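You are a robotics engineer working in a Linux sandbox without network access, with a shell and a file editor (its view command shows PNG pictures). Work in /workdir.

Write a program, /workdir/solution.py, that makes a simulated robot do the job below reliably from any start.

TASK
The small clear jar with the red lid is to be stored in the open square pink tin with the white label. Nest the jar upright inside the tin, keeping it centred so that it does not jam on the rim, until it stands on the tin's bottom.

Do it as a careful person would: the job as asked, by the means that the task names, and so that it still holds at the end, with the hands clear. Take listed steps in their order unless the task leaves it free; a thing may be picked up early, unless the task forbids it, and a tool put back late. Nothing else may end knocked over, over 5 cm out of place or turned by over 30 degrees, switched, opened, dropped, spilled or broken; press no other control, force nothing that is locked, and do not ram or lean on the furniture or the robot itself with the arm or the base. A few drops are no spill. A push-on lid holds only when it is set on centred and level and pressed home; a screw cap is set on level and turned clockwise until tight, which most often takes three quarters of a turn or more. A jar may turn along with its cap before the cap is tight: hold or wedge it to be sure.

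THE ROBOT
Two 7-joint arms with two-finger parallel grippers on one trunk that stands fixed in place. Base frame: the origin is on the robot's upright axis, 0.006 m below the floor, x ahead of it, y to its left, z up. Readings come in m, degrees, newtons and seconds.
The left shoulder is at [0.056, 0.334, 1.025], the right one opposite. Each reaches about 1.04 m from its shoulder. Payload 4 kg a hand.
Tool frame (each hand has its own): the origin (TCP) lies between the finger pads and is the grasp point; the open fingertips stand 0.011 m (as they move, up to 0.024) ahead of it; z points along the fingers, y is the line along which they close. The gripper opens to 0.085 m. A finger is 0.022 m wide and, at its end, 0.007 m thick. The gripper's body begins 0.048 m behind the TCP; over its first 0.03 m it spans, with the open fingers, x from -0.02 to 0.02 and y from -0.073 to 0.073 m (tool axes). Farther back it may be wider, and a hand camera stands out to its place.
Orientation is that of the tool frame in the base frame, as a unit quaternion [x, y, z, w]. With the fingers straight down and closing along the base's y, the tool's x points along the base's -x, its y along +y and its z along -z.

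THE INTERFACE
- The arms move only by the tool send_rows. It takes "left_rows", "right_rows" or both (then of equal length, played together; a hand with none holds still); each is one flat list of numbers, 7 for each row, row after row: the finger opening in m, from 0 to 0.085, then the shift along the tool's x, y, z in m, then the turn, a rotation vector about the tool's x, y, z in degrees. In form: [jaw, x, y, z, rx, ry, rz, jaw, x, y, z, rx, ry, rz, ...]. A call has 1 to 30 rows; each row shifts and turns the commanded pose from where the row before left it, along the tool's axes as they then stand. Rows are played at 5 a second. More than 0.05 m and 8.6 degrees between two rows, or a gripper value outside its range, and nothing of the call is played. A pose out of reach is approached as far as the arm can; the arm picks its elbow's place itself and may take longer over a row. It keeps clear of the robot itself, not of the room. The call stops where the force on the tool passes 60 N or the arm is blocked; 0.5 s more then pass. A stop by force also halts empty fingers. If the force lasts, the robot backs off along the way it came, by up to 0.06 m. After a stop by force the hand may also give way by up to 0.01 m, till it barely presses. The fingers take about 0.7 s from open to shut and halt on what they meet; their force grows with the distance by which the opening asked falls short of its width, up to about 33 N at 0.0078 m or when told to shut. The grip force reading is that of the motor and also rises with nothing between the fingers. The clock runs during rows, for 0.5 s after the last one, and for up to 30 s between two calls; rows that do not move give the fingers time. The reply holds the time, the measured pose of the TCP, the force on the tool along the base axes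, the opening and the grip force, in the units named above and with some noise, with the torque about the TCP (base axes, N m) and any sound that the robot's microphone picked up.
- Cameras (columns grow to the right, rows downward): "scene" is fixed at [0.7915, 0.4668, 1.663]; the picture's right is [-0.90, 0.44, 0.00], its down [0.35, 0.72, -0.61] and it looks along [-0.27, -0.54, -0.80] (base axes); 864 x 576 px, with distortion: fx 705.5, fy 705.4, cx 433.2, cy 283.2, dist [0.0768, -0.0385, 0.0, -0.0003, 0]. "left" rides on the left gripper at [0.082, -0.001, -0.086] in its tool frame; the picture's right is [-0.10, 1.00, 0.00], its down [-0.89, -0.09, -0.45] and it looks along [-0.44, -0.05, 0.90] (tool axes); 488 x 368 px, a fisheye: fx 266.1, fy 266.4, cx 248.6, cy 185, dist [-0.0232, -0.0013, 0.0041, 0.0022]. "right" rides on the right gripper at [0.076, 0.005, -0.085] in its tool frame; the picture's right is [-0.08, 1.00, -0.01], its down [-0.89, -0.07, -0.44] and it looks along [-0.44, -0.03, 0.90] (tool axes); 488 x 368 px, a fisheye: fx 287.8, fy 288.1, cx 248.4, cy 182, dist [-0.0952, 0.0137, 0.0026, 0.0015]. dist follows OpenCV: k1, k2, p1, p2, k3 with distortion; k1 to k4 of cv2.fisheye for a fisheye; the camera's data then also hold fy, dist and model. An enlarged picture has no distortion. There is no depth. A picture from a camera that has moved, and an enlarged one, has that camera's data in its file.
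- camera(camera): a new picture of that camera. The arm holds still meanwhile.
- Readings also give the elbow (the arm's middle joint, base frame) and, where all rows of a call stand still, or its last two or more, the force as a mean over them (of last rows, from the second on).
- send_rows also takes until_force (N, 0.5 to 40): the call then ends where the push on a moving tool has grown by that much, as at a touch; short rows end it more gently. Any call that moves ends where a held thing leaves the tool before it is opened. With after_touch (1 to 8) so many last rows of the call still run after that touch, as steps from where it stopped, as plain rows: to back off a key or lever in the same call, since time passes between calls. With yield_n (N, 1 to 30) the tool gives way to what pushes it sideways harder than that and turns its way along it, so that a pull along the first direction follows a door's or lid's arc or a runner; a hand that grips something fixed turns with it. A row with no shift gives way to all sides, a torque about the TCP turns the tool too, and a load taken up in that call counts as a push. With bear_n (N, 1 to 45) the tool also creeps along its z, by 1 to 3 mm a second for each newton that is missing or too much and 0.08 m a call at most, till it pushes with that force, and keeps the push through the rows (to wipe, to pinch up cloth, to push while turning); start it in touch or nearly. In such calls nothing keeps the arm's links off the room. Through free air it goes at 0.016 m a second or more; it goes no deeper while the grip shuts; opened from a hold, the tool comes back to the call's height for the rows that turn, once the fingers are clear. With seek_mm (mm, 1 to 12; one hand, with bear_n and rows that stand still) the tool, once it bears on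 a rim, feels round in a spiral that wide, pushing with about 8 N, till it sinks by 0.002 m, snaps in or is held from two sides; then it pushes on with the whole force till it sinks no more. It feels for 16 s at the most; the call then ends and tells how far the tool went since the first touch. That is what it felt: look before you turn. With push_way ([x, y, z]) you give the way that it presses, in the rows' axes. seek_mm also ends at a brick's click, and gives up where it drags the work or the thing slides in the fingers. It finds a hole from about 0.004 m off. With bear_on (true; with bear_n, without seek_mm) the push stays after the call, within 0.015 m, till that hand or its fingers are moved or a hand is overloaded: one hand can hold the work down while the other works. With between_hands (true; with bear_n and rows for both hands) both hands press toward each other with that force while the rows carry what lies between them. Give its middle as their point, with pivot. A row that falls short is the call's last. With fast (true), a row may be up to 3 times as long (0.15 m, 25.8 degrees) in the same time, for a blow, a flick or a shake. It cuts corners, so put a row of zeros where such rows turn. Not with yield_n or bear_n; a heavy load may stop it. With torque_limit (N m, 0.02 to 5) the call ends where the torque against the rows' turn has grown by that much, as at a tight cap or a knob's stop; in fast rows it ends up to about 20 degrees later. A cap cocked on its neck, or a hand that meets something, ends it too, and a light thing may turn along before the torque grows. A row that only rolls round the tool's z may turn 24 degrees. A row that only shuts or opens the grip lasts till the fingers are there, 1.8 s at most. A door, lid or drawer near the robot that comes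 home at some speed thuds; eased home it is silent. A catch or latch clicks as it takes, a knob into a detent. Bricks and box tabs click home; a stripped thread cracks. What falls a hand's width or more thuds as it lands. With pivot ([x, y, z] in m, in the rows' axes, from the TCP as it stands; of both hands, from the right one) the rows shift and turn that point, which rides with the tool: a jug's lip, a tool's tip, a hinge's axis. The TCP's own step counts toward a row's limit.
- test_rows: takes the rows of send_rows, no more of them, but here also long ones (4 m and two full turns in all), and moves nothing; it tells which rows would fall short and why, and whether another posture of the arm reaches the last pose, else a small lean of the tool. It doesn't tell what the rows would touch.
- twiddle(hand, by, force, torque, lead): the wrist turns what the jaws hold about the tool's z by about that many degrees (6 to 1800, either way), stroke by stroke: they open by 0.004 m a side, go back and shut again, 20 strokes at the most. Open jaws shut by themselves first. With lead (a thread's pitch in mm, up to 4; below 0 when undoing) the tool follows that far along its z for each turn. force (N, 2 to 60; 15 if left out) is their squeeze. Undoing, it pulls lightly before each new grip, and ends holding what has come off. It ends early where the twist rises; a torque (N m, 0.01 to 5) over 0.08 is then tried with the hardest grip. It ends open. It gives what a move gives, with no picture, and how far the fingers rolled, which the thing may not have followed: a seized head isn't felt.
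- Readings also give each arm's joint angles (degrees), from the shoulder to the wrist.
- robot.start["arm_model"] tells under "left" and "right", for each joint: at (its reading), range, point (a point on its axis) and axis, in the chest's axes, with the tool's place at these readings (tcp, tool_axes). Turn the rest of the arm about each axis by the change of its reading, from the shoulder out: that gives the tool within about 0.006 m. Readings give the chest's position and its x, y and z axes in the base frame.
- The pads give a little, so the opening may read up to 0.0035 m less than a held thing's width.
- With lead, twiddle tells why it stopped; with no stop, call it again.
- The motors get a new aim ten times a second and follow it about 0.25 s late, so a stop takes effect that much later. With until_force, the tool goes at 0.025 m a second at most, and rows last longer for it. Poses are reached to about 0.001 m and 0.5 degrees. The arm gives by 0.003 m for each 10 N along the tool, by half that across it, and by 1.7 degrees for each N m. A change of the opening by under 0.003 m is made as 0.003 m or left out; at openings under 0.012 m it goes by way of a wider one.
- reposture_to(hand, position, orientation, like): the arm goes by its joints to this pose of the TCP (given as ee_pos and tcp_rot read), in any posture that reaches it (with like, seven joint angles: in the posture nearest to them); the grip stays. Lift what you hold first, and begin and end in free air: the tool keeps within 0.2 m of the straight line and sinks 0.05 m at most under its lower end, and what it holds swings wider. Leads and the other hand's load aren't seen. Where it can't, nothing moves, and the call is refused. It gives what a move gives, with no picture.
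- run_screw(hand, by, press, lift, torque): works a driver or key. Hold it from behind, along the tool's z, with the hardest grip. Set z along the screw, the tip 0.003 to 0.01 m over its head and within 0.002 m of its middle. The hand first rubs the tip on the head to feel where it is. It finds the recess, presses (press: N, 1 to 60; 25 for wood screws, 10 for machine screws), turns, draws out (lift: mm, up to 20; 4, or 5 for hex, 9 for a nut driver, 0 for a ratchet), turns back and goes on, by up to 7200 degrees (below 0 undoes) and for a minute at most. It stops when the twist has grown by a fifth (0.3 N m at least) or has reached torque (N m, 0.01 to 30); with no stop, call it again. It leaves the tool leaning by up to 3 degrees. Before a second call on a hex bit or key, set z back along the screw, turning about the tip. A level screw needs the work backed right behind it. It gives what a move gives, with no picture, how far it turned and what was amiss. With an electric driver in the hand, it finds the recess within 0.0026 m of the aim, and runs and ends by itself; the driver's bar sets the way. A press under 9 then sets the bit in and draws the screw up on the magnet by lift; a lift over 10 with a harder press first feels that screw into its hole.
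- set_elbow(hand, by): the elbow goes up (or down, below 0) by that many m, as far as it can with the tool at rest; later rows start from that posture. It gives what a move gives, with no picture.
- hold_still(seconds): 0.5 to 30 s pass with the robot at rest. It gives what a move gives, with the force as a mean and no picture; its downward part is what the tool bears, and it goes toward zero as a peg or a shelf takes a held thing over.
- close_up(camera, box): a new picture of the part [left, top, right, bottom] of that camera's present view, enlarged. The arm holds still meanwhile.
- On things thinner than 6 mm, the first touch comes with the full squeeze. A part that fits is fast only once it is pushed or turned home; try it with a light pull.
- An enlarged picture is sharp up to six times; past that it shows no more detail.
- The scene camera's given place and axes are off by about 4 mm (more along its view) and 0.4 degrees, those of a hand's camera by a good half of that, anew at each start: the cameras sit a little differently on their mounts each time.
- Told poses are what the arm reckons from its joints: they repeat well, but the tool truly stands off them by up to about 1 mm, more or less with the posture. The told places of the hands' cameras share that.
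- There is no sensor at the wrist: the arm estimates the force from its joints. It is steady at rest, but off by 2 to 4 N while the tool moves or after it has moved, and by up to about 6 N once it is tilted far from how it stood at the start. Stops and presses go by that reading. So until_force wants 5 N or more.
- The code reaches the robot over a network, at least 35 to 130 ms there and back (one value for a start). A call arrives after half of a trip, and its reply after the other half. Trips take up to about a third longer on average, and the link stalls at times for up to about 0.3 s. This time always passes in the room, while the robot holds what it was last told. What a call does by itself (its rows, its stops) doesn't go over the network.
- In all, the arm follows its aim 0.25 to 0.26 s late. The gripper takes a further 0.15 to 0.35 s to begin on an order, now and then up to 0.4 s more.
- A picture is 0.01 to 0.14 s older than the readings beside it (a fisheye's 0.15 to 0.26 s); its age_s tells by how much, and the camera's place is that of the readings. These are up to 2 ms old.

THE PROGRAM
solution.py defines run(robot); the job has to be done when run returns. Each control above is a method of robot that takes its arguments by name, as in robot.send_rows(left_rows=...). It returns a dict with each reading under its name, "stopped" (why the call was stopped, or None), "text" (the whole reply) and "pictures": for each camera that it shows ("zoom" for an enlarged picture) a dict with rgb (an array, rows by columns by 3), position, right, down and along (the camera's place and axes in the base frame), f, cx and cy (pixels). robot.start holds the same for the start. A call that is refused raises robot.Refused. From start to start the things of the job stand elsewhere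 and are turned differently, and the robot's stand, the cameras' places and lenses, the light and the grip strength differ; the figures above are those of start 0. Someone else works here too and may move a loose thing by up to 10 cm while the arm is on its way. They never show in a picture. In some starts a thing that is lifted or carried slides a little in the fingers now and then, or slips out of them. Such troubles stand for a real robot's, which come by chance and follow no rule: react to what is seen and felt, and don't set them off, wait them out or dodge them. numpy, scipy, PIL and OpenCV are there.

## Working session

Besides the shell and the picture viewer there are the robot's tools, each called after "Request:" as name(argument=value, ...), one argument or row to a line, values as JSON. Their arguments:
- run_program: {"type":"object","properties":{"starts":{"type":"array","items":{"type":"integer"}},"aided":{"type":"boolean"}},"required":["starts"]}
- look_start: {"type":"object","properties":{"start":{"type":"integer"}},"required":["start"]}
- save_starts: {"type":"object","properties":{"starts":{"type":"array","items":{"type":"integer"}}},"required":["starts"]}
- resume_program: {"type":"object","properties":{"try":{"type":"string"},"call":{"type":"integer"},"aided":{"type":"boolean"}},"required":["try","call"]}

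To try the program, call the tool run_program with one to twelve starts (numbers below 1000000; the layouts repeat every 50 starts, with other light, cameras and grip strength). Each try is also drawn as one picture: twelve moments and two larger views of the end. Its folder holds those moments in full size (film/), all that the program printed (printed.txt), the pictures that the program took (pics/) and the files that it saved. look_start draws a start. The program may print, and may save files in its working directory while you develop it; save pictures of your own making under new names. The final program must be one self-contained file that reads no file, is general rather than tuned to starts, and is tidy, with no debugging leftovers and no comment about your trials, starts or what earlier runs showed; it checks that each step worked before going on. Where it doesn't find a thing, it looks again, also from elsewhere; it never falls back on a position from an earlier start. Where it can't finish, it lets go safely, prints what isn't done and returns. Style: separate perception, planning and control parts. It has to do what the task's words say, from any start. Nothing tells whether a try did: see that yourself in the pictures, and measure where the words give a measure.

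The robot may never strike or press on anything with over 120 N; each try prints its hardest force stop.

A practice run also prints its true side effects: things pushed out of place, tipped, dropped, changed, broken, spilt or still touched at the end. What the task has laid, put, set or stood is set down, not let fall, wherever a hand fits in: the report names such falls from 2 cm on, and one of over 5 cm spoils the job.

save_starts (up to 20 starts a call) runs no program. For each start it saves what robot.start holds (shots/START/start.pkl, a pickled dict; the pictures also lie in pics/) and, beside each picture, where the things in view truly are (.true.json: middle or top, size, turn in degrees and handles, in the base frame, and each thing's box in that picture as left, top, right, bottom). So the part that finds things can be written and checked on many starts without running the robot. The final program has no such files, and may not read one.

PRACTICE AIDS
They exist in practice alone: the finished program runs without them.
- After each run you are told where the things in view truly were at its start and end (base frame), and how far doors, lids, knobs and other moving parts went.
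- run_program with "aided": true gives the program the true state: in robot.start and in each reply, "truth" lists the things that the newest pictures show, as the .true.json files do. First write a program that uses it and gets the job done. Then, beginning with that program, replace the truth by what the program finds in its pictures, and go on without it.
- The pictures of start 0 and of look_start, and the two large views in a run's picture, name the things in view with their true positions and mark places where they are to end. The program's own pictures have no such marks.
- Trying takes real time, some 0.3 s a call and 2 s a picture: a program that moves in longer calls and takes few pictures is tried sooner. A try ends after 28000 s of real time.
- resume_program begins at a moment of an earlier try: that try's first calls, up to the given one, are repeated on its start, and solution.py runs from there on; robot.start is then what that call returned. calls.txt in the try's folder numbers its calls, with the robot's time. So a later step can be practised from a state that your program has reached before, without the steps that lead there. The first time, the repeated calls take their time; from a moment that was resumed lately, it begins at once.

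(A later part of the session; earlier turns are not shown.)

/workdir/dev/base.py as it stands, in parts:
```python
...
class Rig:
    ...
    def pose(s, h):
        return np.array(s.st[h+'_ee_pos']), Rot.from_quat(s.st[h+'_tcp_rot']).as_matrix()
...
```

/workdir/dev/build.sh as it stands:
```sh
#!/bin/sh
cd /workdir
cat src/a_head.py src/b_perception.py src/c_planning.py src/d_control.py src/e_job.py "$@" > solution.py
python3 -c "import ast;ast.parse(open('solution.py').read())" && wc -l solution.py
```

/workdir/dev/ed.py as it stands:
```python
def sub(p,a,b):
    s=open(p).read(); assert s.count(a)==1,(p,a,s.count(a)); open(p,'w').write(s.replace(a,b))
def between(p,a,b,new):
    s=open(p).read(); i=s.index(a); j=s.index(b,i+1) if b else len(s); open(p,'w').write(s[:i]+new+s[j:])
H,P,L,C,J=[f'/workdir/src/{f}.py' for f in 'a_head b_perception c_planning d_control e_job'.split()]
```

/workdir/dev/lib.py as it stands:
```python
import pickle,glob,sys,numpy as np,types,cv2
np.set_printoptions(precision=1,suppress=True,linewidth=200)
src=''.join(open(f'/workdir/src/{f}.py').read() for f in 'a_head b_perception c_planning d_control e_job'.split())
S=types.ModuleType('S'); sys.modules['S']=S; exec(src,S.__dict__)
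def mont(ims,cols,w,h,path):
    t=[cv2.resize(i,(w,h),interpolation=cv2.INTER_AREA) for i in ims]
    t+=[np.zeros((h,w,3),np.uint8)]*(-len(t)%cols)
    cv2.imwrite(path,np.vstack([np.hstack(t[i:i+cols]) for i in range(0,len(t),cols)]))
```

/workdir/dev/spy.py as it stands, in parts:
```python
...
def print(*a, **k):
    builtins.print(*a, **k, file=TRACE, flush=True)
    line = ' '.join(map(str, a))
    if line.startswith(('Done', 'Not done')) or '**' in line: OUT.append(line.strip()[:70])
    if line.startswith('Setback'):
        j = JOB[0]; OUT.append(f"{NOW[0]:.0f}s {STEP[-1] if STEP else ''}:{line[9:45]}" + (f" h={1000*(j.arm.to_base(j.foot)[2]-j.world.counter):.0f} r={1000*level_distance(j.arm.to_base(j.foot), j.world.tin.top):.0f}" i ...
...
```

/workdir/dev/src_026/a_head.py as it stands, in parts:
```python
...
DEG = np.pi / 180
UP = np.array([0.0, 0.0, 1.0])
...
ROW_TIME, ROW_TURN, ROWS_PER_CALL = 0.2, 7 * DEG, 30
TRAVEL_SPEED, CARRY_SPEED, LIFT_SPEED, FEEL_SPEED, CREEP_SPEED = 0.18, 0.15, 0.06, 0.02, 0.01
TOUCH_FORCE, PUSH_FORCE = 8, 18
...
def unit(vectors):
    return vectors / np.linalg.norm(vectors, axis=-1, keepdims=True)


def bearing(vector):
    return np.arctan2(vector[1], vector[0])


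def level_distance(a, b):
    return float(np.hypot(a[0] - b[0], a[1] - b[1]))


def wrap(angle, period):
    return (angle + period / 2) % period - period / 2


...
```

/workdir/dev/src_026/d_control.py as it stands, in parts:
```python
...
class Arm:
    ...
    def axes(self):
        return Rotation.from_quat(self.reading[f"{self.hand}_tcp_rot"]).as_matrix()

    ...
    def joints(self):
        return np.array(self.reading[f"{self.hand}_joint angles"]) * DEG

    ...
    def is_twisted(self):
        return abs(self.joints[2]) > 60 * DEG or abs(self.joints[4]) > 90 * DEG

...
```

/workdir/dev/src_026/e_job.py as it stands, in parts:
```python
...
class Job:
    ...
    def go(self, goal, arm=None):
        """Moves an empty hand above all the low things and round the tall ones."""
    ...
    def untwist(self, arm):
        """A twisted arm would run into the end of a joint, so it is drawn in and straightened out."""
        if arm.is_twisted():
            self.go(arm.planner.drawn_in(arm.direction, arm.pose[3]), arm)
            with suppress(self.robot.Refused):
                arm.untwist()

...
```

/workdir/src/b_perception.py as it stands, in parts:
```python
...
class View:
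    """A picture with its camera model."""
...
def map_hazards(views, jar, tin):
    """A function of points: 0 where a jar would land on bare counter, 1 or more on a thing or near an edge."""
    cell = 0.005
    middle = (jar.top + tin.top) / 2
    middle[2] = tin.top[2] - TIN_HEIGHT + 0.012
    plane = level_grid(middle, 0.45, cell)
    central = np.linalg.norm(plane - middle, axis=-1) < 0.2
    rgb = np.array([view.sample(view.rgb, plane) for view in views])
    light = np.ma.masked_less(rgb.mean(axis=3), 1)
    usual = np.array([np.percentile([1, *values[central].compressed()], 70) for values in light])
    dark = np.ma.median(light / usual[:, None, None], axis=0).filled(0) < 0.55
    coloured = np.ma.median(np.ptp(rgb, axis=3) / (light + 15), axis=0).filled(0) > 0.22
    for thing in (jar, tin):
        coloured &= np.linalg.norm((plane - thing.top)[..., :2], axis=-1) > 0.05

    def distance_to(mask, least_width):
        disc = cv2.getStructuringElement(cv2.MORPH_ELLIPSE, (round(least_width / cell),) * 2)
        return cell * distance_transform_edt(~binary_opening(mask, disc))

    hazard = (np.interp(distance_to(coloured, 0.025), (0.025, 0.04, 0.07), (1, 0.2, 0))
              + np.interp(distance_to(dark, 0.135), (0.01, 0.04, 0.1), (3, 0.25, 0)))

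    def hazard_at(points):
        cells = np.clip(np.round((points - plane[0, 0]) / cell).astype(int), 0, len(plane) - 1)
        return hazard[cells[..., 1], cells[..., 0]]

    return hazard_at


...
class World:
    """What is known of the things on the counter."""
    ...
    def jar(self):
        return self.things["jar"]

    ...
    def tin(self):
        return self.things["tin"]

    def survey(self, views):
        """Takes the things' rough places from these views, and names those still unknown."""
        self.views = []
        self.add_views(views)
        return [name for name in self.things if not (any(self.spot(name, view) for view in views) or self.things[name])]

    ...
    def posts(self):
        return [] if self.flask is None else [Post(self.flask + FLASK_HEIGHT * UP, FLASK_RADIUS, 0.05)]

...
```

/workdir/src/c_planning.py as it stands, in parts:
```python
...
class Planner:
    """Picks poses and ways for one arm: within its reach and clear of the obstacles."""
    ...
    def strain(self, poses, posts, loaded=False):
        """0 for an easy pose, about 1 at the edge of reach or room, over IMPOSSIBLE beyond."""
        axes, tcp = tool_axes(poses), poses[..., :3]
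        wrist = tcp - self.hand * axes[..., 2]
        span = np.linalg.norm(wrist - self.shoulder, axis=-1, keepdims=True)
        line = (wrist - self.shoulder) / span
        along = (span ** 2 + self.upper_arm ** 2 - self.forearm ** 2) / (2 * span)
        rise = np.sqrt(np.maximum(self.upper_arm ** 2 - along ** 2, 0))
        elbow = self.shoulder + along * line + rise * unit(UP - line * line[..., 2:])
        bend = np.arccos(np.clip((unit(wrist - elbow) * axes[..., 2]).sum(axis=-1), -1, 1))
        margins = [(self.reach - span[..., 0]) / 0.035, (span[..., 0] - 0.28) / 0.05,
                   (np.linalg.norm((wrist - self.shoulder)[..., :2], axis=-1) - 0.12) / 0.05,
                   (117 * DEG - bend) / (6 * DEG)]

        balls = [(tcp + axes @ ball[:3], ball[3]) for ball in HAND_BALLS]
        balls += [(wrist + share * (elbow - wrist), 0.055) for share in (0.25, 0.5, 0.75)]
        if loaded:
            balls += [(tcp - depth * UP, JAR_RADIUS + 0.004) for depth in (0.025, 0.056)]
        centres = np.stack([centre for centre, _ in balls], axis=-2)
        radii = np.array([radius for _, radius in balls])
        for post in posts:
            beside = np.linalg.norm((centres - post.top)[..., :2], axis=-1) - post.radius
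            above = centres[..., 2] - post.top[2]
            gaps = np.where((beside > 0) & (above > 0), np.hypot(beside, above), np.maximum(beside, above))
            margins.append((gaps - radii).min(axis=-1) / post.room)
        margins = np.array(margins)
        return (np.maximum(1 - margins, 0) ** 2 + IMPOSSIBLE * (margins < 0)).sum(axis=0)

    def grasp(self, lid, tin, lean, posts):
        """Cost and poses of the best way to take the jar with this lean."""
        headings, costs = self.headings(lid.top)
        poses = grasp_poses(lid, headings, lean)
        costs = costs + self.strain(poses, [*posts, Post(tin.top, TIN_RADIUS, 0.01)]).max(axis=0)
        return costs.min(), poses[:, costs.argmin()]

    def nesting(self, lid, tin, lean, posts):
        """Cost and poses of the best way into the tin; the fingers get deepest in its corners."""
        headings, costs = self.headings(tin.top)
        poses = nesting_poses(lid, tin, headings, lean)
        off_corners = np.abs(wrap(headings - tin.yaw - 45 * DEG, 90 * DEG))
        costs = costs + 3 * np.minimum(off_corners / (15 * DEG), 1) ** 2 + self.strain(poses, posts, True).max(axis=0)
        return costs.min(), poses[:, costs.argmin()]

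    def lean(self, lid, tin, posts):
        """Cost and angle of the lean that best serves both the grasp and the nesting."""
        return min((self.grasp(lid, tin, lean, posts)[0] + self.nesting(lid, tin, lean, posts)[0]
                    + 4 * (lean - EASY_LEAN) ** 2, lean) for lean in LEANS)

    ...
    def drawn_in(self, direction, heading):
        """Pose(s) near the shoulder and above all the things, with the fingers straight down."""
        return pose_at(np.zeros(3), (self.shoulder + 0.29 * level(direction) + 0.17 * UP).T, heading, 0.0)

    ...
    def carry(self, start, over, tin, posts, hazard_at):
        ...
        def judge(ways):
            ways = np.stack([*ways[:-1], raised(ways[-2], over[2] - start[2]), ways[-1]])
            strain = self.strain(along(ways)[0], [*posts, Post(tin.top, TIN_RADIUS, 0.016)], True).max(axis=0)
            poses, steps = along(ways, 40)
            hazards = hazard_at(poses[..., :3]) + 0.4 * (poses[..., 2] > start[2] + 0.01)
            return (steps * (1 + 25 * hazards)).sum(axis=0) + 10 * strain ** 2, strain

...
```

View /workdir/pics/carry_c.png

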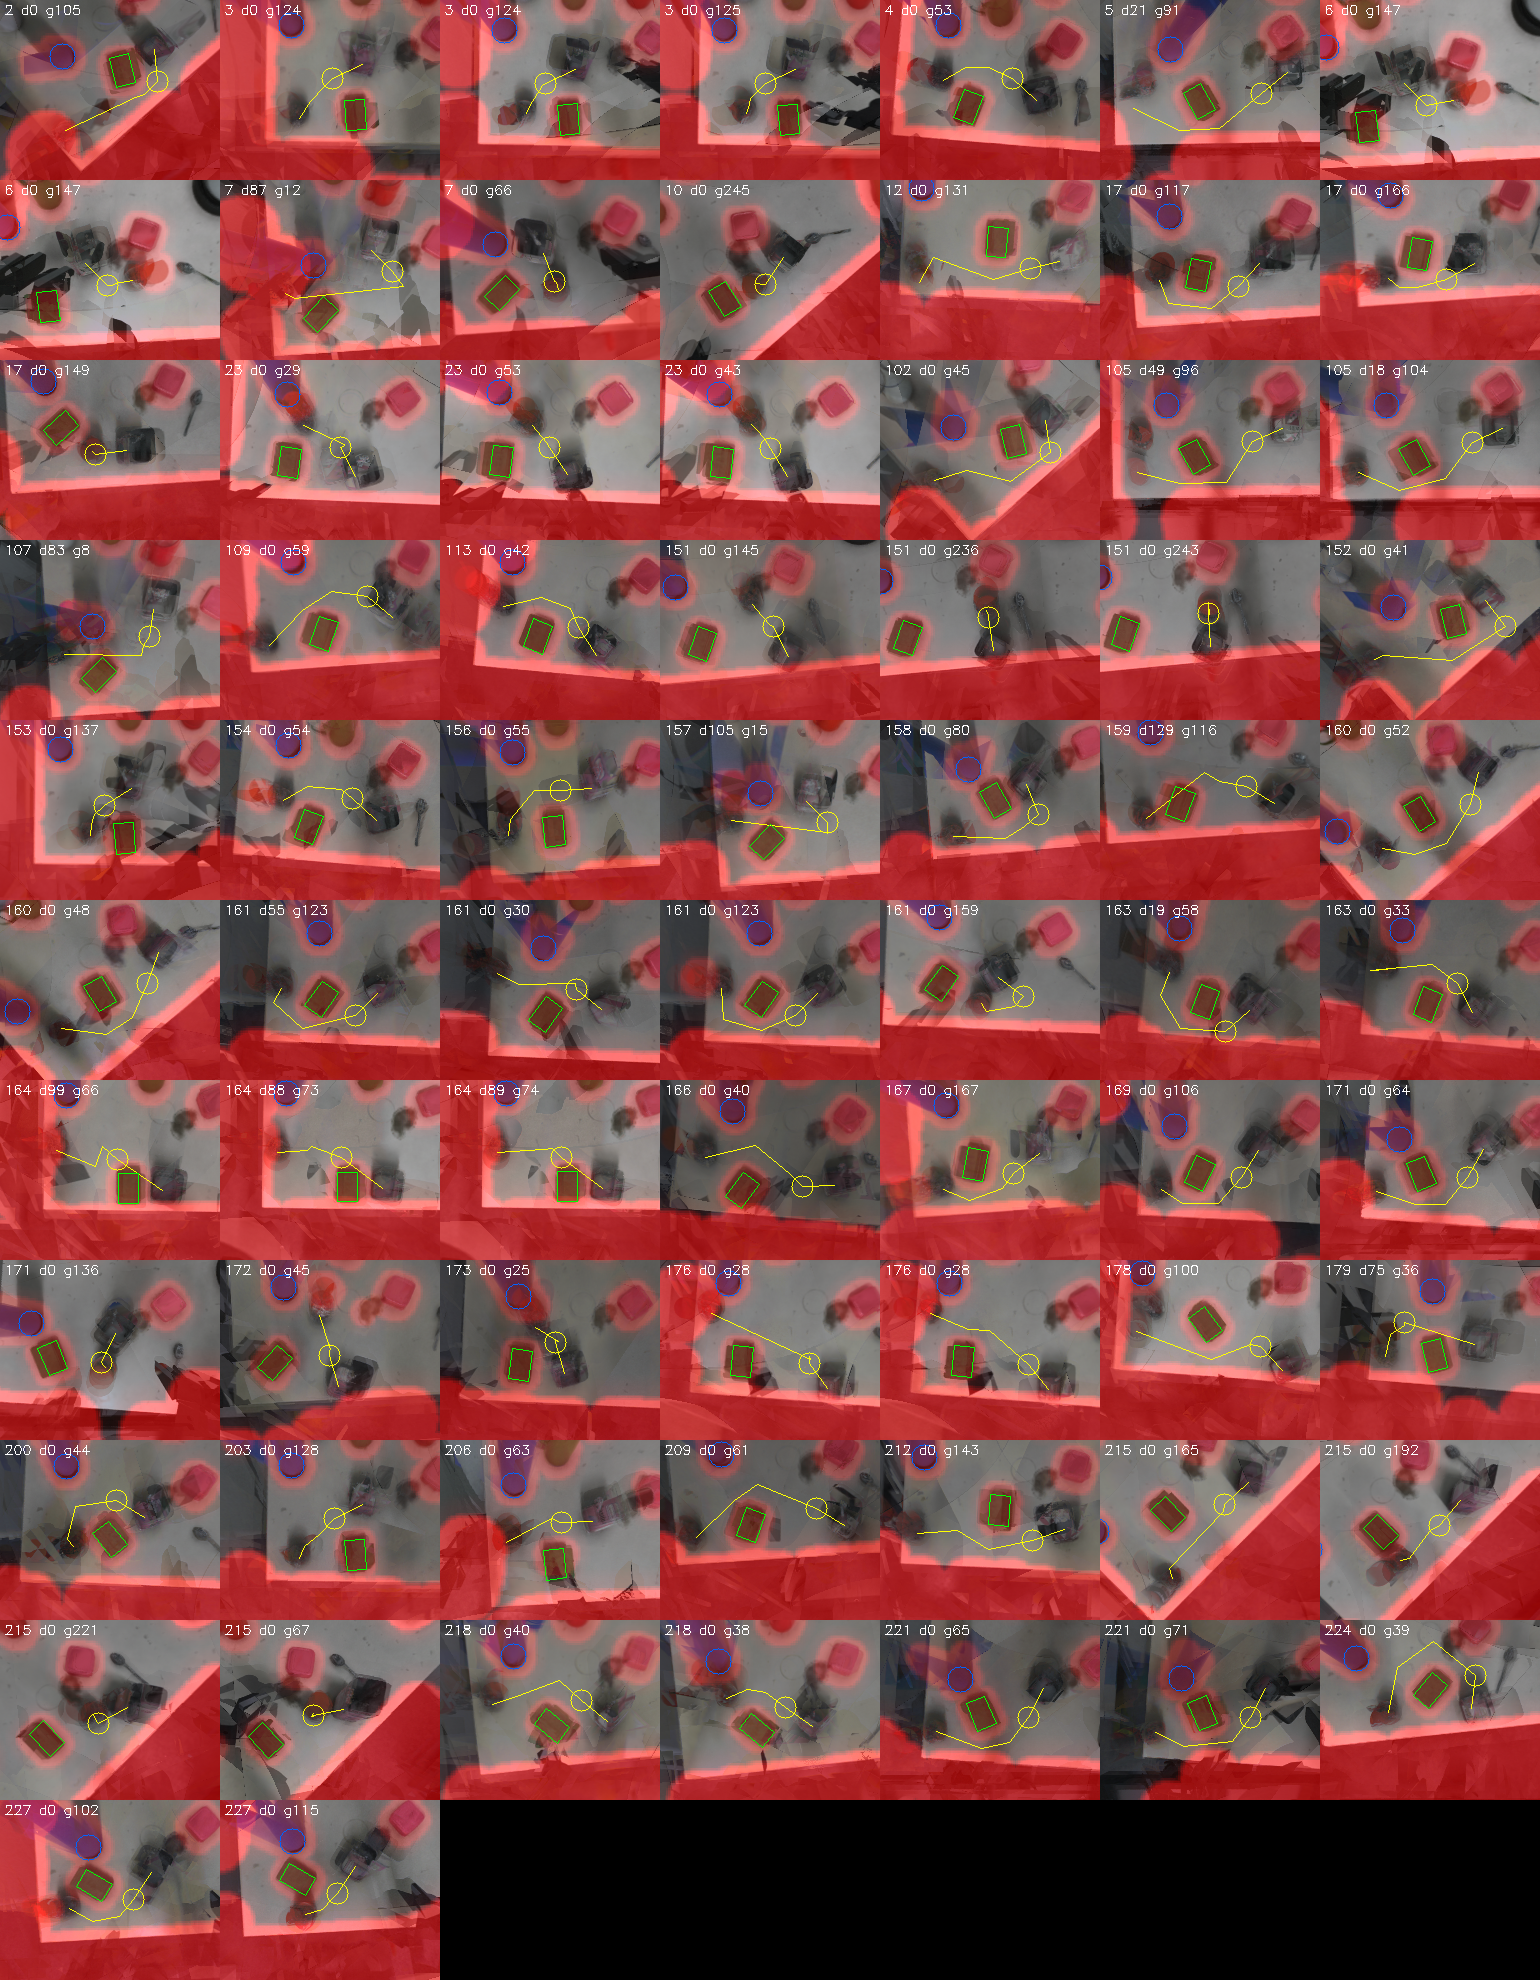

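```bash
cd /workdir/dev && cat > t_plan.py <<'E'
from lib import *
from multiprocessing import Pool
import json
def one(s):
    d=pickle.load(open(f'../shots/{s}/start.pkl','rb'))
    w=S.World(); miss=w.survey([S.View(d['pictures'][c]) for c in('scene','left','right')])
    if miss: return f"{s} missing {miss}"
    o=[]
    for h in('left','right'):
        P=S.Planner(d,h); c,l=P.lean(w.jar,w.tin,w.posts()); cg,g=P.grasp(w.jar,w.tin,l,w.posts()); cn,n=P.nesting(w.jar,w.tin,l,w.posts())
        o.append((c,f"{h[0]} c={c:.1f}({cg:.1f},{cn:.1f}) lean {l/S.DEG:.0f} hj {(g[0,3]-S.bearing(w.jar.top-P.shoulder))/S.DEG:.0f} ht {(n[0,3]-S.bearing(w.tin.top-P.shoulder))/S.DEG:.0f} od {S.wrap((n[0,3]-w.tin.yaw)/S.DEG-45,90):.0f} dj {S.level_distance(w.jar.top,P.shoulder):.2f}"))
    return f"{s} "+min(o)[1]+f"   other {max(o)[0]:.1f}"
if __name__=='__main__': print('\n'.join(Pool(2).map(one,range(30))))
E
python3 t_plan.py > /tmp/plan_a.txt
python3 - <<'E'
from ed import *
sub(P,"(0.01, 0.04, 0.1), (3, 0.25, 0)","(0.01, 0.05, 0.11), (3, 0.2, 0)")
sub(L,"+ 0.4 * (poses","+ 0.7 * (poses")
sub(L,", 4000)",", 1500)")
sub(L,"""        bend = np.arccos(np.clip((unit(wrist - elbow) * axes[..., 2]).sum(axis=-1), -1, 1))
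""","""        forearm = unit(wrist - elbow)
        bend = np.arccos(np.clip((forearm * axes[..., 2]).sum(axis=-1), -1, 1))
        droop = (unit(forearm * forearm[..., 2:] - UP) * axes[..., 2]).sum(axis=-1)
""")
sub(L,"(117 * DEG - bend) / (6 * DEG)]","(117 * DEG - bend) / (6 * DEG), droop / 0.2]")
sub(H,"= 0.18, 0.15, 0.06, 0.02, 0.01","= 0.18, 0.07, 0.06, 0.02, 0.01")
E
python3 t_plan.py > /tmp/plan_b.txt; diff /tmp/plan_a.txt /tmp/plan_b.txt; cat /tmp/plan_b.txt; python3 t_carry.py
python3 - <<'E'
from lib import *
L=pickle.load(open('../runs/026_start212/log.pkl','rb')); d=pickle.load(open('../shots/12/start.pkl','rb')); P=S.Planner(d,'right')
last=None
for n,k,rep,st,K in L:
    if st['t']==last or st['t']>110: continue
    last=st['t']; ax=S.Rotation.from_quat(st['right_tcp_rot']).as_matrix(); pose=np.array([*st['right_ee_pos'],S.bearing(ax[:,0]),np.arcsin(ax[2,0])])
    print(st['t'],pose[:3]*100,pose[3:]/S.DEG,st['right_joint angles'],round(P.strain(pose,[]),2))
E
```

```text
1c1
< 0 l c=0.4(0.0,0.0) lean 42 hj 0 ht 8 od -1 dj 0.68   other 0.4
---
> 0 r c=0.4(0.0,0.3) lean 36 hj 0 ht -38 od 2 dj 0.79   other 0.5
3,5c3,5
< 2 r c=0.0(0.0,0.0) lean 24 hj 0 ht -11 od 0 dj 0.72   other 1.4
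< 3 r c=0.5(0.0,0.1) lean 42 hj 0 ht 10 od -0 dj 0.81   other 1.2
< 4 r c=0.4(0.1,0.2) lean 33 hj 0 ht -43 od 0 dj 0.83   other 0.5
---
> 2 r c=0.0(0.0,0.0) lean 24 hj 0 ht -11 od 0 dj 0.72   other 1.7
> 3 r c=0.5(0.0,0.1) lean 42 hj 0 ht 10 od -0 dj 0.81   other 1.4
> 4 r c=0.4(0.1,0.2) lean 33 hj 0 ht -43 od 0 dj 0.83   other 0.6
7,11c7,11
< 6 l c=0.6(0.0,0.1) lean 45 hj 0 ht -6 od 0 dj 0.68   other 2.1
< 7 l c=1.4(0.0,1.0) lean 42 hj -11 ht -36 od 2 dj 0.71   other 1.9
< 8 r c=0.0(0.0,0.0) lean 24 hj 0 ht -16 od 0 dj 0.65   other 0.5
< 9 r c=0.9(0.0,0.0) lean 51 hj 0 ht -8 od 0 dj 0.92   other 1.1
< 10 r c=0.1(0.0,0.0) lean 30 hj -5 ht -6 od -0 dj 0.70   other 2.5
---
> 6 l c=0.8(0.2,0.1) lean 45 hj -35 ht -6 od 0 dj 0.68   other 2.2
> 7 l c=1.5(0.1,1.0) lean 42 hj -24 ht -36 od 2 dj 0.71   other 2.3
> 8 r c=0.0(0.0,0.0) lean 24 hj 0 ht -16 od 0 dj 0.65   other 0.6
> 9 l c=1.3(0.2,0.4) lean 48 hj -43 ht 41 od -2 dj 0.64   other 2.3
> 10 r c=0.1(0.0,0.0) lean 30 hj -5 ht -6 od -0 dj 0.70   other 2.7
13,21c13,21
< 12 l c=0.5(0.0,0.1) lean 42 hj 0 ht 5 od -0 dj 0.67   other 0.6
< 13 l c=0.3(0.0,0.2) lean 36 hj 0 ht 34 od -1 dj 0.79   other 1.0
< 14 l c=0.0(0.0,0.0) lean 24 hj 0 ht -18 od 0 dj 0.74   other 1.3
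< 15 r c=0.1(0.0,0.0) lean 30 hj 0 ht 16 od 0 dj 0.64   other 1.0
< 16 r c=0.5(0.0,0.1) lean 42 hj 0 ht -31 od 0 dj 0.88   other 103.9
< 17 r c=0.6(0.1,0.1) lean 42 hj 0 ht 24 od -0 dj 0.88   other 0.7
< 18 l c=1.3(0.0,0.4) lean 51 hj 0 ht 30 od -3 dj 0.81   other 103.5
< 19 r c=0.0(0.0,0.0) lean 30 hj 0 ht -7 od -0 dj 0.80   other 1.9
< 20 l c=0.5(0.0,0.0) lean 45 hj 0 ht 6 od 0 dj 0.71   other 1.7
---
> 12 l c=0.6(0.1,0.1) lean 42 hj 30 ht 5 od -0 dj 0.67   other 0.6
> 13 l c=0.3(0.0,0.2) lean 36 hj 0 ht 34 od -1 dj 0.79   other 1.6
> 14 l c=0.0(0.0,0.0) lean 24 hj 0 ht -18 od 0 dj 0.74   other 2.0
> 15 r c=0.1(0.0,0.0) lean 30 hj 0 ht 16 od 0 dj 0.64   other 1.2
> 16 r c=0.5(0.0,0.1) lean 42 hj 0 ht -31 od 0 dj 0.88   other 104.1
> 17 r c=0.6(0.1,0.1) lean 42 hj 0 ht 24 od -0 dj 0.88   other 0.8
> 18 l c=1.4(0.1,0.4) lean 51 hj 29 ht 30 od -3 dj 0.81   other 106.7
> 19 r c=0.0(0.0,0.0) lean 30 hj 0 ht -7 od -0 dj 0.80   other 2.2
> 20 l c=0.7(0.1,0.0) lean 45 hj -31 ht 6 od 0 dj 0.71   other 1.7
23c23
< 22 l c=0.6(0.1,0.2) lean 39 hj 4 ht -38 od 1 dj 0.86   other 1.4
---
> 22 l c=0.6(0.1,0.2) lean 39 hj 4 ht -38 od 1 dj 0.86   other 4.6
27,29c27,29
< 26 l c=0.2(0.0,0.0) lean 36 hj 0 ht -5 od -0 dj 0.80   other 1.0
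< 27 r c=0.1(0.0,0.0) lean 33 hj 0 ht -10 od -0 dj 0.83   other 0.5
< 28 l c=0.5(0.1,0.1) lean 39 hj 3 ht 21 od -1 dj 0.79   other 1.0
---
> 26 l c=0.2(0.0,0.0) lean 36 hj 0 ht -5 od -0 dj 0.80   other 1.3
> 27 r c=0.1(0.0,0.0) lean 33 hj 0 ht -10 od -0 dj 0.83   other 0.6
> 28 l c=0.5(0.1,0.1) lean 39 hj 3 ht 21 od -1 dj 0.79   other 1.3
0 r c=0.4(0.0,0.3) lean 36 hj 0 ht -38 od 2 dj 0.79   other 0.5
1 r c=0.0(0.0,0.0) lean 30 hj 0 ht -2 od -0 dj 0.80   other 0.4
2 r c=0.0(0.0,0.0) lean 24 hj 0 ht -11 od 0 dj 0.72   other 1.7
3 r c=0.5(0.0,0.1) lean 42 hj 0 ht 10 od -0 dj 0.81   other 1.4
4 r c=0.4(0.1,0.2) lean 33 hj 0 ht -43 od 0 dj 0.83   other 0.6
5 r c=0.2(0.1,0.1) lean 24 hj -20 ht 30 od 0 dj 0.65   other 0.3
6 l c=0.8(0.2,0.1) lean 45 hj -35 ht -6 od 0 dj 0.68   other 2.2
7 l c=1.5(0.1,1.0) lean 42 hj -24 ht -36 od 2 dj 0.71   other 2.3
8 r c=0.0(0.0,0.0) lean 24 hj 0 ht -16 od 0 dj 0.65   other 0.6
9 l c=1.3(0.2,0.4) lean 48 hj -43 ht 41 od -2 dj 0.64   other 2.3
10 r c=0.1(0.0,0.0) lean 30 hj -5 ht -6 od -0 dj 0.70   other 2.7
11 l c=0.3(0.0,0.1) lean 36 hj 0 ht 17 od -0 dj 0.72   other 0.5
12 l c=0.6(0.1,0.1) lean 42 hj 30 ht 5 od -0 dj 0.67   other 0.6
13 l c=0.3(0.0,0.2) lean 36 hj 0 ht 34 od -1 dj 0.79   other 1.6
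14 l c=0.0(0.0,0.0) lean 24 hj 0 ht -18 od 0 dj 0.74   other 2.0
15 r c=0.1(0.0,0.0) lean 30 hj 0 ht 16 od 0 dj 0.64   other 1.2
16 r c=0.5(0.0,0.1) lean 42 hj 0 ht -31 od 0 dj 0.88   other 104.1
17 r c=0.6(0.1,0.1) lean 42 hj 0 ht 24 od -0 dj 0.88   other 0.8
18 l c=1.4(0.1,0.4) lean 51 hj 29 ht 30 od -3 dj 0.81   other 106.7
19 r c=0.0(0.0,0.0) lean 30 hj 0 ht -7 od -0 dj 0.80   other 2.2
20 l c=0.7(0.1,0.0) lean 45 hj -31 ht 6 od 0 dj 0.71   other 1.7
21 r c=0.0(0.0,0.0) lean 24 hj 0 ht -18 od 0 dj 0.58   other 0.3
22 l c=0.6(0.1,0.2) lean 39 hj 4 ht -38 od 1 dj 0.86   other 4.6
23 l c=0.3(0.2,0.0) lean 33 hj 9 ht 1 od -0 dj 0.73   other 0.4
24 l c=0.0(0.0,0.0) lean 24 hj 0 ht 19 od -0 dj 0.47   other 0.2
25 l c=0.1(0.0,0.1) lean 24 hj 0 ht 32 od -0 dj 0.49   other 0.2
26 l c=0.2(0.0,0.0) lean 36 hj 0 ht -5 od -0 dj 0.80   other 1.3
27 r c=0.1(0.0,0.0) lean 33 hj 0 ht -10 od -0 dj 0.83   other 0.6
28 l c=0.5(0.1,0.1) lean 39 hj 3 ht 21 od -1 dj 0.79   other 1.3
29 l c=0.0(0.0,0.0) lean 24 hj 0 ht -10 od 0 dj 0.56   other 0.0
0.0 [ 35.3 -13.1 120.3] [179.9   0. ] [28.9, 6.7, -6.1, 70.6, 0.7, 102.7, 145.1] 0.0
1.2 [ 35.3 -13.1 120.3] [180.   0.] [28.9, 6.7, -6.1, 70.6, 0.7, 102.7, 145.1] 0.0
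2.7 [ 35.3 -13.1 120.3] [180.   0.] [28.9, 6.7, -6.1, 70.6, 0.7, 102.7, 145.1] 0.0
18.5 [ 64.9 -29.5 110.7] [50.3 36. ] [-0.4, 24.6, 19.4, 75.6, -43.6, 70.8, 78.6] 0.0
21.9 [ 69.4 -25.6  97.4] [50.8 35.9] [1.8, 35.5, 15.5, 82.3, -51.0, 55.0, 87.9] 0.0
26.6 [ 62.7  15.1 108.8] [40.6 36. ] [54.9, 37.7, 31.9, 59.6, -28.7, 52.4, 16.6] 0.0
29.2 [ 63.5  15.9 106.8] [40.8 41.9] [55.4, 36.4, 29.2, 69.0, -31.4, 38.4, 21.1] 0.0
32.5 [72.1 23.2 94.7] [40.9 41.9] [49.4, 58.6, 27.3, 46.8, -36.1, 37.9, 18.5] 0.0
36.5 [72.1 23.3 91.4] [40.9 42. ] [49.1, 60.2, 25.4, 49.3, -36.8, 33.7, 20.3] 0.0
39.7 [72.2 23.2 88.8] [40.9 42. ] [48.7, 61.7, 23.8, 50.8, -37.3, 30.6, 21.8] 0.0
42.5 [72.1 23.2 88.8] [41. 42.] [48.8, 61.5, 23.8, 51.2, -37.2, 30.4, 21.9] 0.0
55.5 [74.8 13.3 99.6] [24.5 42.1] [51.1, 51.9, 35.7, 54.9, -30.4, 38.2, 3.9] 0.0
56.7 [74.8 13.3 99.6] [24.5 42.1] [51.1, 51.9, 35.7, 54.9, -30.4, 38.2, 3.9] 0.0
57.9 [74.8 13.3 99.6] [24.5 42.1] [51.1, 51.9, 35.7, 54.9, -30.4, 38.2, 3.9] 0.0
64.1 [ 66.  -28.7 109.8] [50.8 36.1] [-3.8, 26.1, 12.7, 74.2, -41.2, 68.8, 76.9] 0.0
67.5 [ 69.4 -25.6  97.3] [50.8 36.1] [-1.6, 35.5, 9.9, 82.1, -47.8, 53.0, 86.2] 0.0
72.5 [ 66.9   7.9 108.1] [34.2 35.9] [48.6, 36.2, 30.3, 63.2, -27.2, 49.9, 16.4] 0.0
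74.1 [ 66.9   7.9 108.1] [34.2 35.9] [48.6, 36.2, 30.3, 63.2, -27.2, 49.9, 16.4] 0.0
75.3 [ 66.9   7.9 108.1] [34.2 35.9] [48.6, 36.2, 30.3, 63.2, -27.2, 49.9, 16.4] 0.0
76.4 [ 66.9   7.9 108.1] [34.2 35.9] [48.6, 36.2, 30.3, 63.2, -27.2, 49.9, 16.4] 0.0
82.8 [ 57.8 -13.1 105. ] [-29.2  57.3] [95.0, 54.0, 88.6, 102.0, -14.6, 34.0, -49.2] 0.0
87.8 [ 68.2 -27.2  94.6] [51.2 57.2] [-8.5, 40.3, 14.0, 98.4, 94.4, -60.3, -50.5] 0.13
92.3 [ 82.9 -14.  106.2] [14.6 57.1] [33.9, 39.2, 36.3, 80.0, 103.7, -20.7, -118.4] 0.13
94.7 [ 82.8 -13.9 106.2] [14.6 57. ] [34.0, 39.2, 36.3, 80.2, 103.7, -20.6, -118.4] 0.12
95.9 [ 82.8 -13.9 106.2] [14.6 57. ] [34.0, 39.2, 36.3, 80.2, 103.7, -20.6, -118.4] 0.12
97.0 [ 82.8 -13.9 106.2] [14.6 57. ] [34.0, 39.2, 36.3, 80.2, 103.7, -20.6, -118.4] 0.12
105.3 [ 37.8   1.  109.5] [48.  53.7] [130.7, 35.2, 125.6, 129.9, 94.7, -54.2, -96.8] 0.33
106.5 [ 37.8   1.1 109.5] [47.9 53.7] [130.6, 35.2, 125.4, 129.9, 94.6, -54.2, -96.7] 0.33
107.6 [ 37.8   1.1 109.5] [47.9 53.7] [130.6, 35.2, 125.4, 129.9, 94.6, -54.2, -96.7] 0.33multiprocessing.pool.RemoteTraceback: 
"""
Traceback (most recent call last):
  File "/workdir/dev/t_carry.py", line 15, in one
    pts=[lifted,*way,S.raised(way[-1],over[2]-way[-1][2]),over]
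        ^^^^^^^^^^^^^^^^^^^^^^^^^^^^^^^^^^^^^^^^^^^^^^^^^^^^^^^
TypeError: Value after * must be an iterable, not NoneType
"""

The above exception was the direct cause of the following exception:

Traceback (most recent call last):
  File "/workdir/dev/t_carry.py", line 33, in <module>
    R=sorted(Pool(2).map(one,D),key=lambda r:r[0]); A=np.array([r[:-1] for r in R])
             ~~~~~~~~~~~^^^^^^^
TypeError: Value after * must be an iterable, not NoneType
```

```bash
cd /workdir/dev && cat > t_joints.py <<'E'
from lib import *
import os
R=[]
for d in sorted(glob.glob('../runs/0*_start*')):
    n=int(d.split('start')[1])
    if not os.path.exists(d+'/log.pkl') or int(d.split('/')[-1][:3])<19: continue
    L=pickle.load(open(d+'/log.pkl','rb')); s=pickle.load(open(f'../shots/{n%50}/start.pkl','rb')); last=None
    for _,k,rep,st,K in L:
        if st['t']==last: continue
        last=st['t']
        for h in ('left','right'):
            P=S.Planner(s,h); ax=S.Rotation.from_quat(st[h+'_tcp_rot']).as_matrix()
            if ax[2,0]<0.1: continue
            w=st[h+'_ee_pos']-P.hand*ax[:,2]; span=np.linalg.norm(w-P.shoulder); line=(w-P.shoulder)/span
            al=(span**2+P.upper_arm**2-P.forearm**2)/(2*span); el=P.shoulder+al*line+np.sqrt(max(P.upper_arm**2-al**2,0))*S.unit(S.UP-line*line[2])
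            f=S.unit(w-el); R.append((d[8:],st['t'],h,S.unit(f*f[2]-S.UP)@ax[:,2],np.arcsin(ax[2,0])/S.DEG,*st[h+'_joint angles']))
pickle.dump(R,open('/tmp/joints.pkl','wb'))
A=np.array([r[3:] for r in R])
for lo in np.arange(-.3,.6,.05):
    m=(A[:,0]>=lo)&(A[:,0]<lo+.05)
    if m.any(): print(f"{lo:.2f} n={m.sum()} |q3| {np.percentile(abs(A[m,4]),[50,100])} |q5| {np.percentile(abs(A[m,6]),[50,100])} q6 {np.percentile(A[m,7],[0,50])}")
seen=set()
for r in R:
    if (abs(r[9])>90 or r[10]<0) and r[0] not in seen: seen.add(r[0]); print(r[:3],np.array(r[3:]))
print(len({r[0] for r in R}))
E
python3 t_joints.py
```

```text
-0.30 n=3 |q3| [82.2 82.3] |q5| [ 57.1 126.3] q6 [-34.3 -33.9]
-0.25 n=6 |q3| [21.8 35.4] |q5| [24.8 28. ] q6 [-15.9 -12.9]
-0.20 n=13 |q3| [ 72.2 125. ] |q5| [66.2 68.2] q6 [-32.1 -28.5]
-0.15 n=34 |q3| [133.3 137. ] |q5| [ 49.2 121.8] q6 [-29.2 -13.8]
-0.10 n=19 |q3| [ 1.9 93.9] |q5| [12.3 85.3] q6 [-21.7  -5.4]
-0.05 n=16 |q3| [ 2. 94.] |q5| [ 10.8 102.6] q6 [-21.7  -1.4]
-0.00 n=26 |q3| [ 17.9 145.3] |q5| [ 11.2 101.3] q6 [0.  1.7]
0.05 n=30 |q3| [ 16.6 143.6] |q5| [31.9 97.6] q6 [-54.2   4.2]
0.10 n=157 |q3| [ 22.9 149.2] |q5| [ 33.9 117.6] q6 [-60.3   7.3]
0.15 n=42 |q3| [ 29.2 140.2] |q5| [ 44.  107.6] q6 [-46.2  14.5]
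0.20 n=41 |q3| [ 13.5 143.6] |q5| [20.4 67.9] q6 [12.4 14.9]
0.25 n=74 |q3| [ 11.9 145.4] |q5| [ 20.3 100.1] q6 [15.2 17.6]
0.30 n=69 |q3| [ 9.3 88.6] |q5| [14.4 90.7] q6 [17.4 20.5]
0.35 n=95 |q3| [ 11.4 138.7] |q5| [ 15.2 156.6] q6 [-33.5  23.2]
0.40 n=129 |q3| [ 12.3 163.5] |q5| [ 14. 175.] q6 [-27.4  26.5]
0.45 n=153 |q3| [ 14.4 138. ] |q5| [15.  82.8] q6 [26.1 30.4]
0.50 n=175 |q3| [ 14.5 137. ] |q5| [15.8 82.3] q6 [30.  33.4]
0.55 n=231 |q3| [ 22.6 138.1] |q5| [ 16.4 159.5] q6 [-78.1  38.1]
('019_start17', 75.2, 'left') [-0.  45.1  2.6 44.1 -0.8 91.  -2.8 -0.2  3.5]
('019_start28', 38.6, 'left') [ -0.   54.   11.6  18.9  -0.5 109.2  15.4  -2.2 -15. ]
('019_start70', 46.1, 'left') [-0.  44.9  3.6 42.   0.1 94.4 -4.  -1.4  3.7]
('020_start56', 45.9, 'left') [ -0.1  44.8   3.7  36.7  -1.9 104.1 -10.2  -5.7  11. ]
('020_start68', 45.6, 'left') [ -0.   50.7   7.6  49.7   3.2  81.1  47.6  -2.3 -49. ]
('021_start12', 46.1, 'left') [ -0.1  42.    5.2  33.7  -6.4 111.5 -19.2  -7.5  21.6]
('022_start17', 74.9, 'left') [-0.  45.1  4.  42.8 -0.7 93.6 -2.7 -1.4  3.2]
('022_start6', 43.3, 'left') [ -0.1  45.2   5.5  36.6   0.6 104.3   4.9  -6.1  -5. ]
('022_start7', 45.9, 'left') [ -0.1  51.  -22.   39.4 -29.7  97.4 -28.9  -2.1  52. ]
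('023_start100', 113.3, 'right') [   0.3   60.1   28.3   43.1  -41.8   83.    90.7   82.3 -114.1]
('023_start107', 54.3, 'left') [ -0.1  51.3 -14.   37.1 -21.6  99.2 -31.8  -6.1  45.4]
('023_start108', 204.8, 'right') [ -0.2  59.9  83.8  25.6  67.3 115.2  66.2 -28.5 -76.4]
('023_start109', 24.4, 'right') [ -0.1  47.9  47.8  26.9  32.5 114.7  19.9  -5.1 -37.7]
('023_start113', 152.9, 'right') [  -0.1   59.7 -115.1  -19.5 -137.   112.1 -115.5   19.4  111.1]
('024_start152', 108.8, 'right') [ -0.2  59.9  88.6  26.8  75.3 124.5  -1.7  -7.8 -28.9]
('024_start156', 36.8, 'left') [ -0.1  45.    2.8  36.7  -3.3 104.4 -12.3  -6.2  13.7]
('024_start160', 123.5, 'left') [   0.3   59.7   35.3   52.4  -48.6   70.7  100.1   78.1 -102.8]
('024_start162', 42.0, 'left') [ -0.1  45.3   7.9  37.5   0.4 105.3   7.7  -8.1  -7.4]
('026_start206', 34.7, 'left') [  -0.    44.9   18.9   34.9   20.6  103.6 -102.6   11.2   97.4]
('026_start209', 73.2, 'right') [ -0.   45.1  23.5  35.5   7.7 101.   10.8  -1.2 -17.4]
('026_start212', 87.8, 'right') [  0.1  57.2  -8.5  40.3  14.   98.4  94.4 -60.3 -50.5]
('026_start215', 169.0, 'left') [   0.1   51.1 -142.8  -53.  -141.4   73.1  -91.1   36.8   79.8]
('026_start218', 43.4, 'left') [-0.  51.1  4.8 49.6 -1.  81.2  2.9 -1.9 -1.8]
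84
```

```bash
cd /workdir/dev && python3 - <<'E'
from ed import *
sub(L,"""        forearm = unit(wrist - elbow)
        bend = np.arccos(np.clip((forearm * axes[..., 2]).sum(axis=-1), -1, 1))
        droop = (unit(forearm * forearm[..., 2:] - UP) * axes[..., 2]).sum(axis=-1)
""","""        bend = np.arccos(np.clip((unit(wrist - elbow) * axes[..., 2]).sum(axis=-1), -1, 1))
""")
sub(L,", droop / 0.2]","]")
E
python3 t_carry.py; grep -v " fit " ../runs/026_start215/trace.txt | cut -c1-230; grep -v " fit " ../runs/026_start200/trace.txt | cut -c1-230 | tail -12
```

```text
danger share 0.036 mean danger 16 len 433 cases 14 / 72 flask gaps [ 8.6 13.8 14.3 25.1 27.6 28.7] lid [107.5 114.4 115.5 115.6] strain [0.3 0.3 0.6 0.8] time 2.3135959119999967
t=2.8 survey jar err [-0.9  0.8  7. ] s=1.0000 tilt 0 tin err [-4.   3.5  7. ] s=1.0000 yaw -1.0 flask [65.  33.6] [0.666, 0.346, 1.025]
t=12.8 untwist right [ -8.2  15.5 -43.3  73.3  10.6  95.2 147. ] 180
t=12.8 choose_arm right lean 33 park 70
t=22.7 measure tin err [ 0.5  0.4 -1.9] s=1.0037 yaw -0.2 cam 0.79 [2.5 1.7 3.5]
t=30.9 measure jar err [-0.5  0.1 -0.7] s=0.9999 tilt 0 cam 0.79 [2.5 1.7 3.5]
t=41.4 grasp 
   t=46.7 F=[-2.7, -0.8, -0.6] o=0.0367 stopped in row 8 (right hand): the held thing left the tool
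Setback: the jar is not in the fingers.
t=52.3 release 
t=56.6 survey jar err [ 0.4 -3.3 -0.7] s=0.9999 tilt 0 tin err [ 1.5 -6.1 -1.9] s=1.0037 yaw -1.0 flask [65.8 35.2] [0.666, 0.346, 1.025]
t=58.2 untwist right [ 12.5  38.7 -22.8  73.    6.8  38.8  13.4] 44
t=58.2 choose_arm right lean 33 park 70
t=65.2 measure tin err [ 0.4  0.2 -1.1] s=1.0009 yaw -0.3 cam 0.79 [2.5 1.7 3.5]
t=72.9 measure jar err [-0.1  0.6 -0.7] s=0.9994 tilt 0 cam 0.79 [2.5 1.7 3.5]
t=83.5 grasp 
Setback: the lid is not where it belongs at the fingers.
t=96.2 release 
t=100.6 survey jar err [ 0.9 -4.1 -0.6] s=0.9994 tilt 0 tin err [-0.1  1.2 -1.1] s=1.0009 yaw -1.0 flask [66.6 34.4] [0.666, 0.346, 1.025]
t=102.3 untwist right [ 13.1  46.2 -17.5  57.3   9.6  45.2   6. ] 32
t=102.3 choose_arm right lean 42 park 70
t=108.7 measure tin err [ 0.3  0.2 -1.3] s=1.0038 yaw -0.3 cam 0.79 [2.5 1.7 3.5]
t=116.2 measure jar err [-0.1 -0.2 -0.8] s=0.9996 tilt 0 cam 0.79 [2.5 1.7 3.5]
t=126.8 grasp 
   t=130.3 F=[-1.7, -0.7, 1.0] o=0.0461 stopped in row 4 (right hand): the held thing left the tool
Setback: the jar is not in the fingers.
t=135.8 release 
t=140.2 survey jar err [ 1.4 -3.9 -0.8] s=0.9996 tilt 0 tin err [-0.2 -1.8 -1.3] s=1.0038 yaw -1.0 flask [66.6 34.4] [0.666, 0.346, 1.025]
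t=146.3 untwist left [-98.3  -1.7 -25.9  80.9  -0.6 100.6   2.5] 70
t=146.3 choose_arm left lean 51 park -55
t=158.3 measure tin err [-0.9  0.9  1.7] s=0.9915 yaw -0.3 cam 0.78 [ 2.1  0.  -6.6]
t=169.0 measure jar err [-0.1  0.8  0.3] s=0.9976 tilt 0 cam 0.78 [ 2.1  0.  -6.6]
t=182.6 grasp 
t=193.3 find_foot off [-0.1  0.2 -0.2] lean 51 o=0.0569 g=21.3 q=[-144.7, -54.2, -140.2, 74.0, -95.0, 46.5, 90.0]
t=199.2 carry 
t=200.6 find_foot off [-0.4 -0.2  2.7] lean 51 o=0.0569 g=21.6 q=[-146.7, -59.0, -136.5, 44.8, -81.5, 57.3, 65.9]
   t=207.8 F=[3.4, 1.3, 5.2] o=0.0569 stopped in row 11 (left hand): force
      felt at depth 6.7 true 5 off [0. 0.] jar-hand [ 0.5 -0.4] tin-est [1.2 0.2] tilt 1 0 relyaw 1 tinyaw -101.0 head -54.8 lean 51.3
t=209.0 find_foot off [-0.4  0.1  2.8] lean 51 o=0.0569 g=21.9 q=[-147.4, -60.1, -138.0, 45.8, -82.5, 56.0, 68.2]
   t=214.2 F=[0.5, -0.6, 4.6] o=0.0569 stopped in row 8 (left hand): force
      felt at depth 5.5 true 6 off [0.6 0.8] jar-hand [ 0.1 -0. ] tin-est [1.1 1.5] tilt 1 1 relyaw 6 tinyaw -102.0 head -50.6 lean 51.2
t=215.4 find_foot off [-0.5  0.4  4.5] lean 51 o=0.0569 g=22.0 q=[-145.8, -59.9, -136.1, 46.6, -82.2, 54.3, 64.6]
   t=219.7 F=[2.8, 0.4, 3.8] o=0.0569 stopped in row 7 (left hand): force
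      felt at depth 3.0 true 1 off [-2.9  3. ] jar-hand [-0.2 -0.7] tin-est [0.9 1.6] tilt 3 0 relyaw 17 tinyaw -102.0 head -58.3 lean 50.4
t=220.8 find_foot off [-0.4  0.2  5.2] lean 51 o=0.0569 g=21.3 q=[-149.8, -61.7, -137.0, 40.0, -82.3, 60.7, 67.4]
   t=225.8 F=[3.1, -0.3, 4.7] o=0.0569 stopped in row 12 (left hand): force
      felt at depth 8.2 true 7 off [0.5 0.9] jar-hand [-0.7  0. ] tin-est [-0.9  2.6] tilt 3 2 relyaw 13 tinyaw -101.0 head -60.7 lean 51.1
t=226.9 find_foot off [-0.  -0.1  5.2] lean 51 o=0.0569 g=21.7 q=[-152.4, -63.6, -138.1, 36.4, -83.8, 63.8, 69.2]
   ** t=232.6 tea tin moved [-1.  4.  0.] since t=229.1
   t=232.6 F=[2.4, 1.1, 4.0] o=0.0569 stopped in row 14 (left hand): force
      felt at depth 22.4 true 20 off [1.4 0.1] jar-hand [-1.  -0.8] tin-est [-3.3  5.5] tilt 2 0 relyaw 9 tinyaw -101.0 head -47.8 lean 50.8
t=233.7 find_foot off [-0.1  0.3  4.8] lean 51 o=0.0569 g=21.7 q=[-142.4, -59.9, -133.3, 51.5, -84.8, 50.3, 65.2]
   t=237.8 F=[0.1, 0.5, 3.0] o=0.0569 stopped in row 6 (left hand): force
      felt at depth 14.3 true 12 off [2.8 0.1] jar-hand [0.3 0.2] tin-est [-1.   3.5] tilt 4 0 relyaw 9 tinyaw -101.0 head -47.6 lean 48.9
t=239.0 find_foot off [-0.8  0.1  5.6] lean 51 o=0.0569 g=21.5 q=[-142.9, -61.0, -131.2, 46.1, -81.5, 53.2, 58.6]
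   ** t=240.3 tea tin moved [0. 0. 6.] since t=239.0
   ** t=241.1 tea tin moved [ 0.  0. -6.] since t=240.3
   t=243.8 F=[1.5, 2.4, -0.2] o=0.0569 stopped in row 11 (left hand): force
      felt at depth 21.8 true 20 off [2.1 0.8] jar-hand [ 0.6 -0.3] tin-est [-1.7  2.7] tilt 2 0 relyaw 9 tinyaw -101.0 head -46.8 lean 50.4
t=244.9 find_foot off [-0.6 -0.1  4.9] lean 51 o=0.0569 g=22.1 q=[-142.2, -60.2, -132.2, 50.5, -84.7, 51.0, 63.3]
t=250.9 enter_tin depth 26.8 offdiag 9
   t=256.9 F=[2.4, 1.3, 5.2] o=0.0569 stopped in row 11 (left hand): force
      felt at depth 86.7 true 85 off [0. 0.] jar-hand [-3.6 -0.5] tin-est [-1.8  5.6] tilt 0 0 relyaw 9 tinyaw -101.0 head -47.6 lean 54.1
t=256.9 lower depth 87.1 FALL 24
t=263.7 release 
t=266.7 seat over nested -0.6
Done: the jar stands upright on the tin's bottom.
   t=68.5 F=[1.0, 0.0, 0.4] o=0.0569 stopped in row 7 (left hand): force
      felt at depth 4.5 true 6 off [0. 0.] jar-hand [-0.7  0.3] tin-est [-0.5 -0.8] tilt 2 0 relyaw 14 tinyaw -159.0 head -27.9 lean 41.8
t=69.6 find_foot off [-0.5  0.  18.5] lean 42 o=0.0569 g=38.3 q=[31.9, 49.6, 7.1, 47.3, -6.5, 41.8, 1.4]
t=75.1 enter_tin depth 27.4 offdiag -8
   t=78.0 F=[1.7, 0.5, 0.7] o=0.0151 stopped in row 11 (left hand): the held thing left the tool
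      felt at depth 66.5 true 109 off [0. 0.] jar-hand [-0.9 -0.6] tin-est [-0.3 -3. ] tilt 0 0 relyaw 8 tinyaw -158.0 head -31.2 lean 42.0
Setback: the jar is not in the fingers.
t=83.5 release 
t=87.0 survey jar err [-8.4 10.8  7.4] s=0.9972 tilt 0 tin err [ 1.8  2.4 -0.1] s=1.0053 yaw -0.9 flask [93.8 15.2] [0.945, 0.16, 1.038]
t=93.8 measure jar err [0.3 0.5 1.4] s=0.9925 tilt 0 cam 0.77 [ 1.2 -0.6 -1. ]
t=96.4 seat over nested 0.8
Done: the jar stands upright on the tin's bottom.
```

```bash
cd /workdir/dev && python3 - <<'E'
from ed import *
sub(C,"return abs(self.joints[2]) > 60 * DEG or abs(self.joints[4]) > 90 * DEG","return self.joints[1] < 2 * DEG or abs(self.joints[2]) > 60 * DEG or abs(self.joints[4]) > 90 * DEG")
sub(J,"self.go(arm.planner.drawn_in(arm.direction, arm.pose[3]), arm)","self.go(arm.planner.drawn_in(np.clip(arm.direction, -0.3, 0.3), arm.pose[3]), arm)")
E
python3 - <<'E'
import pickle
print([(pickle.load(open(f'/workdir/shots/{s}/start.pkl','rb'))['left_joint angles'][1],pickle.load(open(f'/workdir/shots/{s}/start.pkl','rb'))['right_joint angles'][1]) for s in range(30)])
E
cd .. && sh dev/build.sh dev/spy.py
```

```text
[(23.3, 12.0), (16.3, -10.2), (11.0, 18.0), (23.5, 20.1), (4.6, 17.2), (-7.2, 12.8), (-22.7, 16.9), (2.2, 14.0), (13.9, 15.6), (9.6, 16.7), (6.3, 9.7), (12.3, 6.1), (6.6, 8.3), (1.5, 8.5), (1.7, 9.3), (10.4, 3.5), (5.8, 0.7), (-0.2, 11.8), (1.1, 12.0), (3.3, 17.3), (-2.3, 12.7), (2.5, 9.2), (11.4, 6.6), (15.1, 6.1), (-4.5, 18.5), (11.9, 4.7), (5.4, 3.2), (12.2, 23.5), (11.8, 5.4), (4.9, 12.9)]
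1302 solution.py
```

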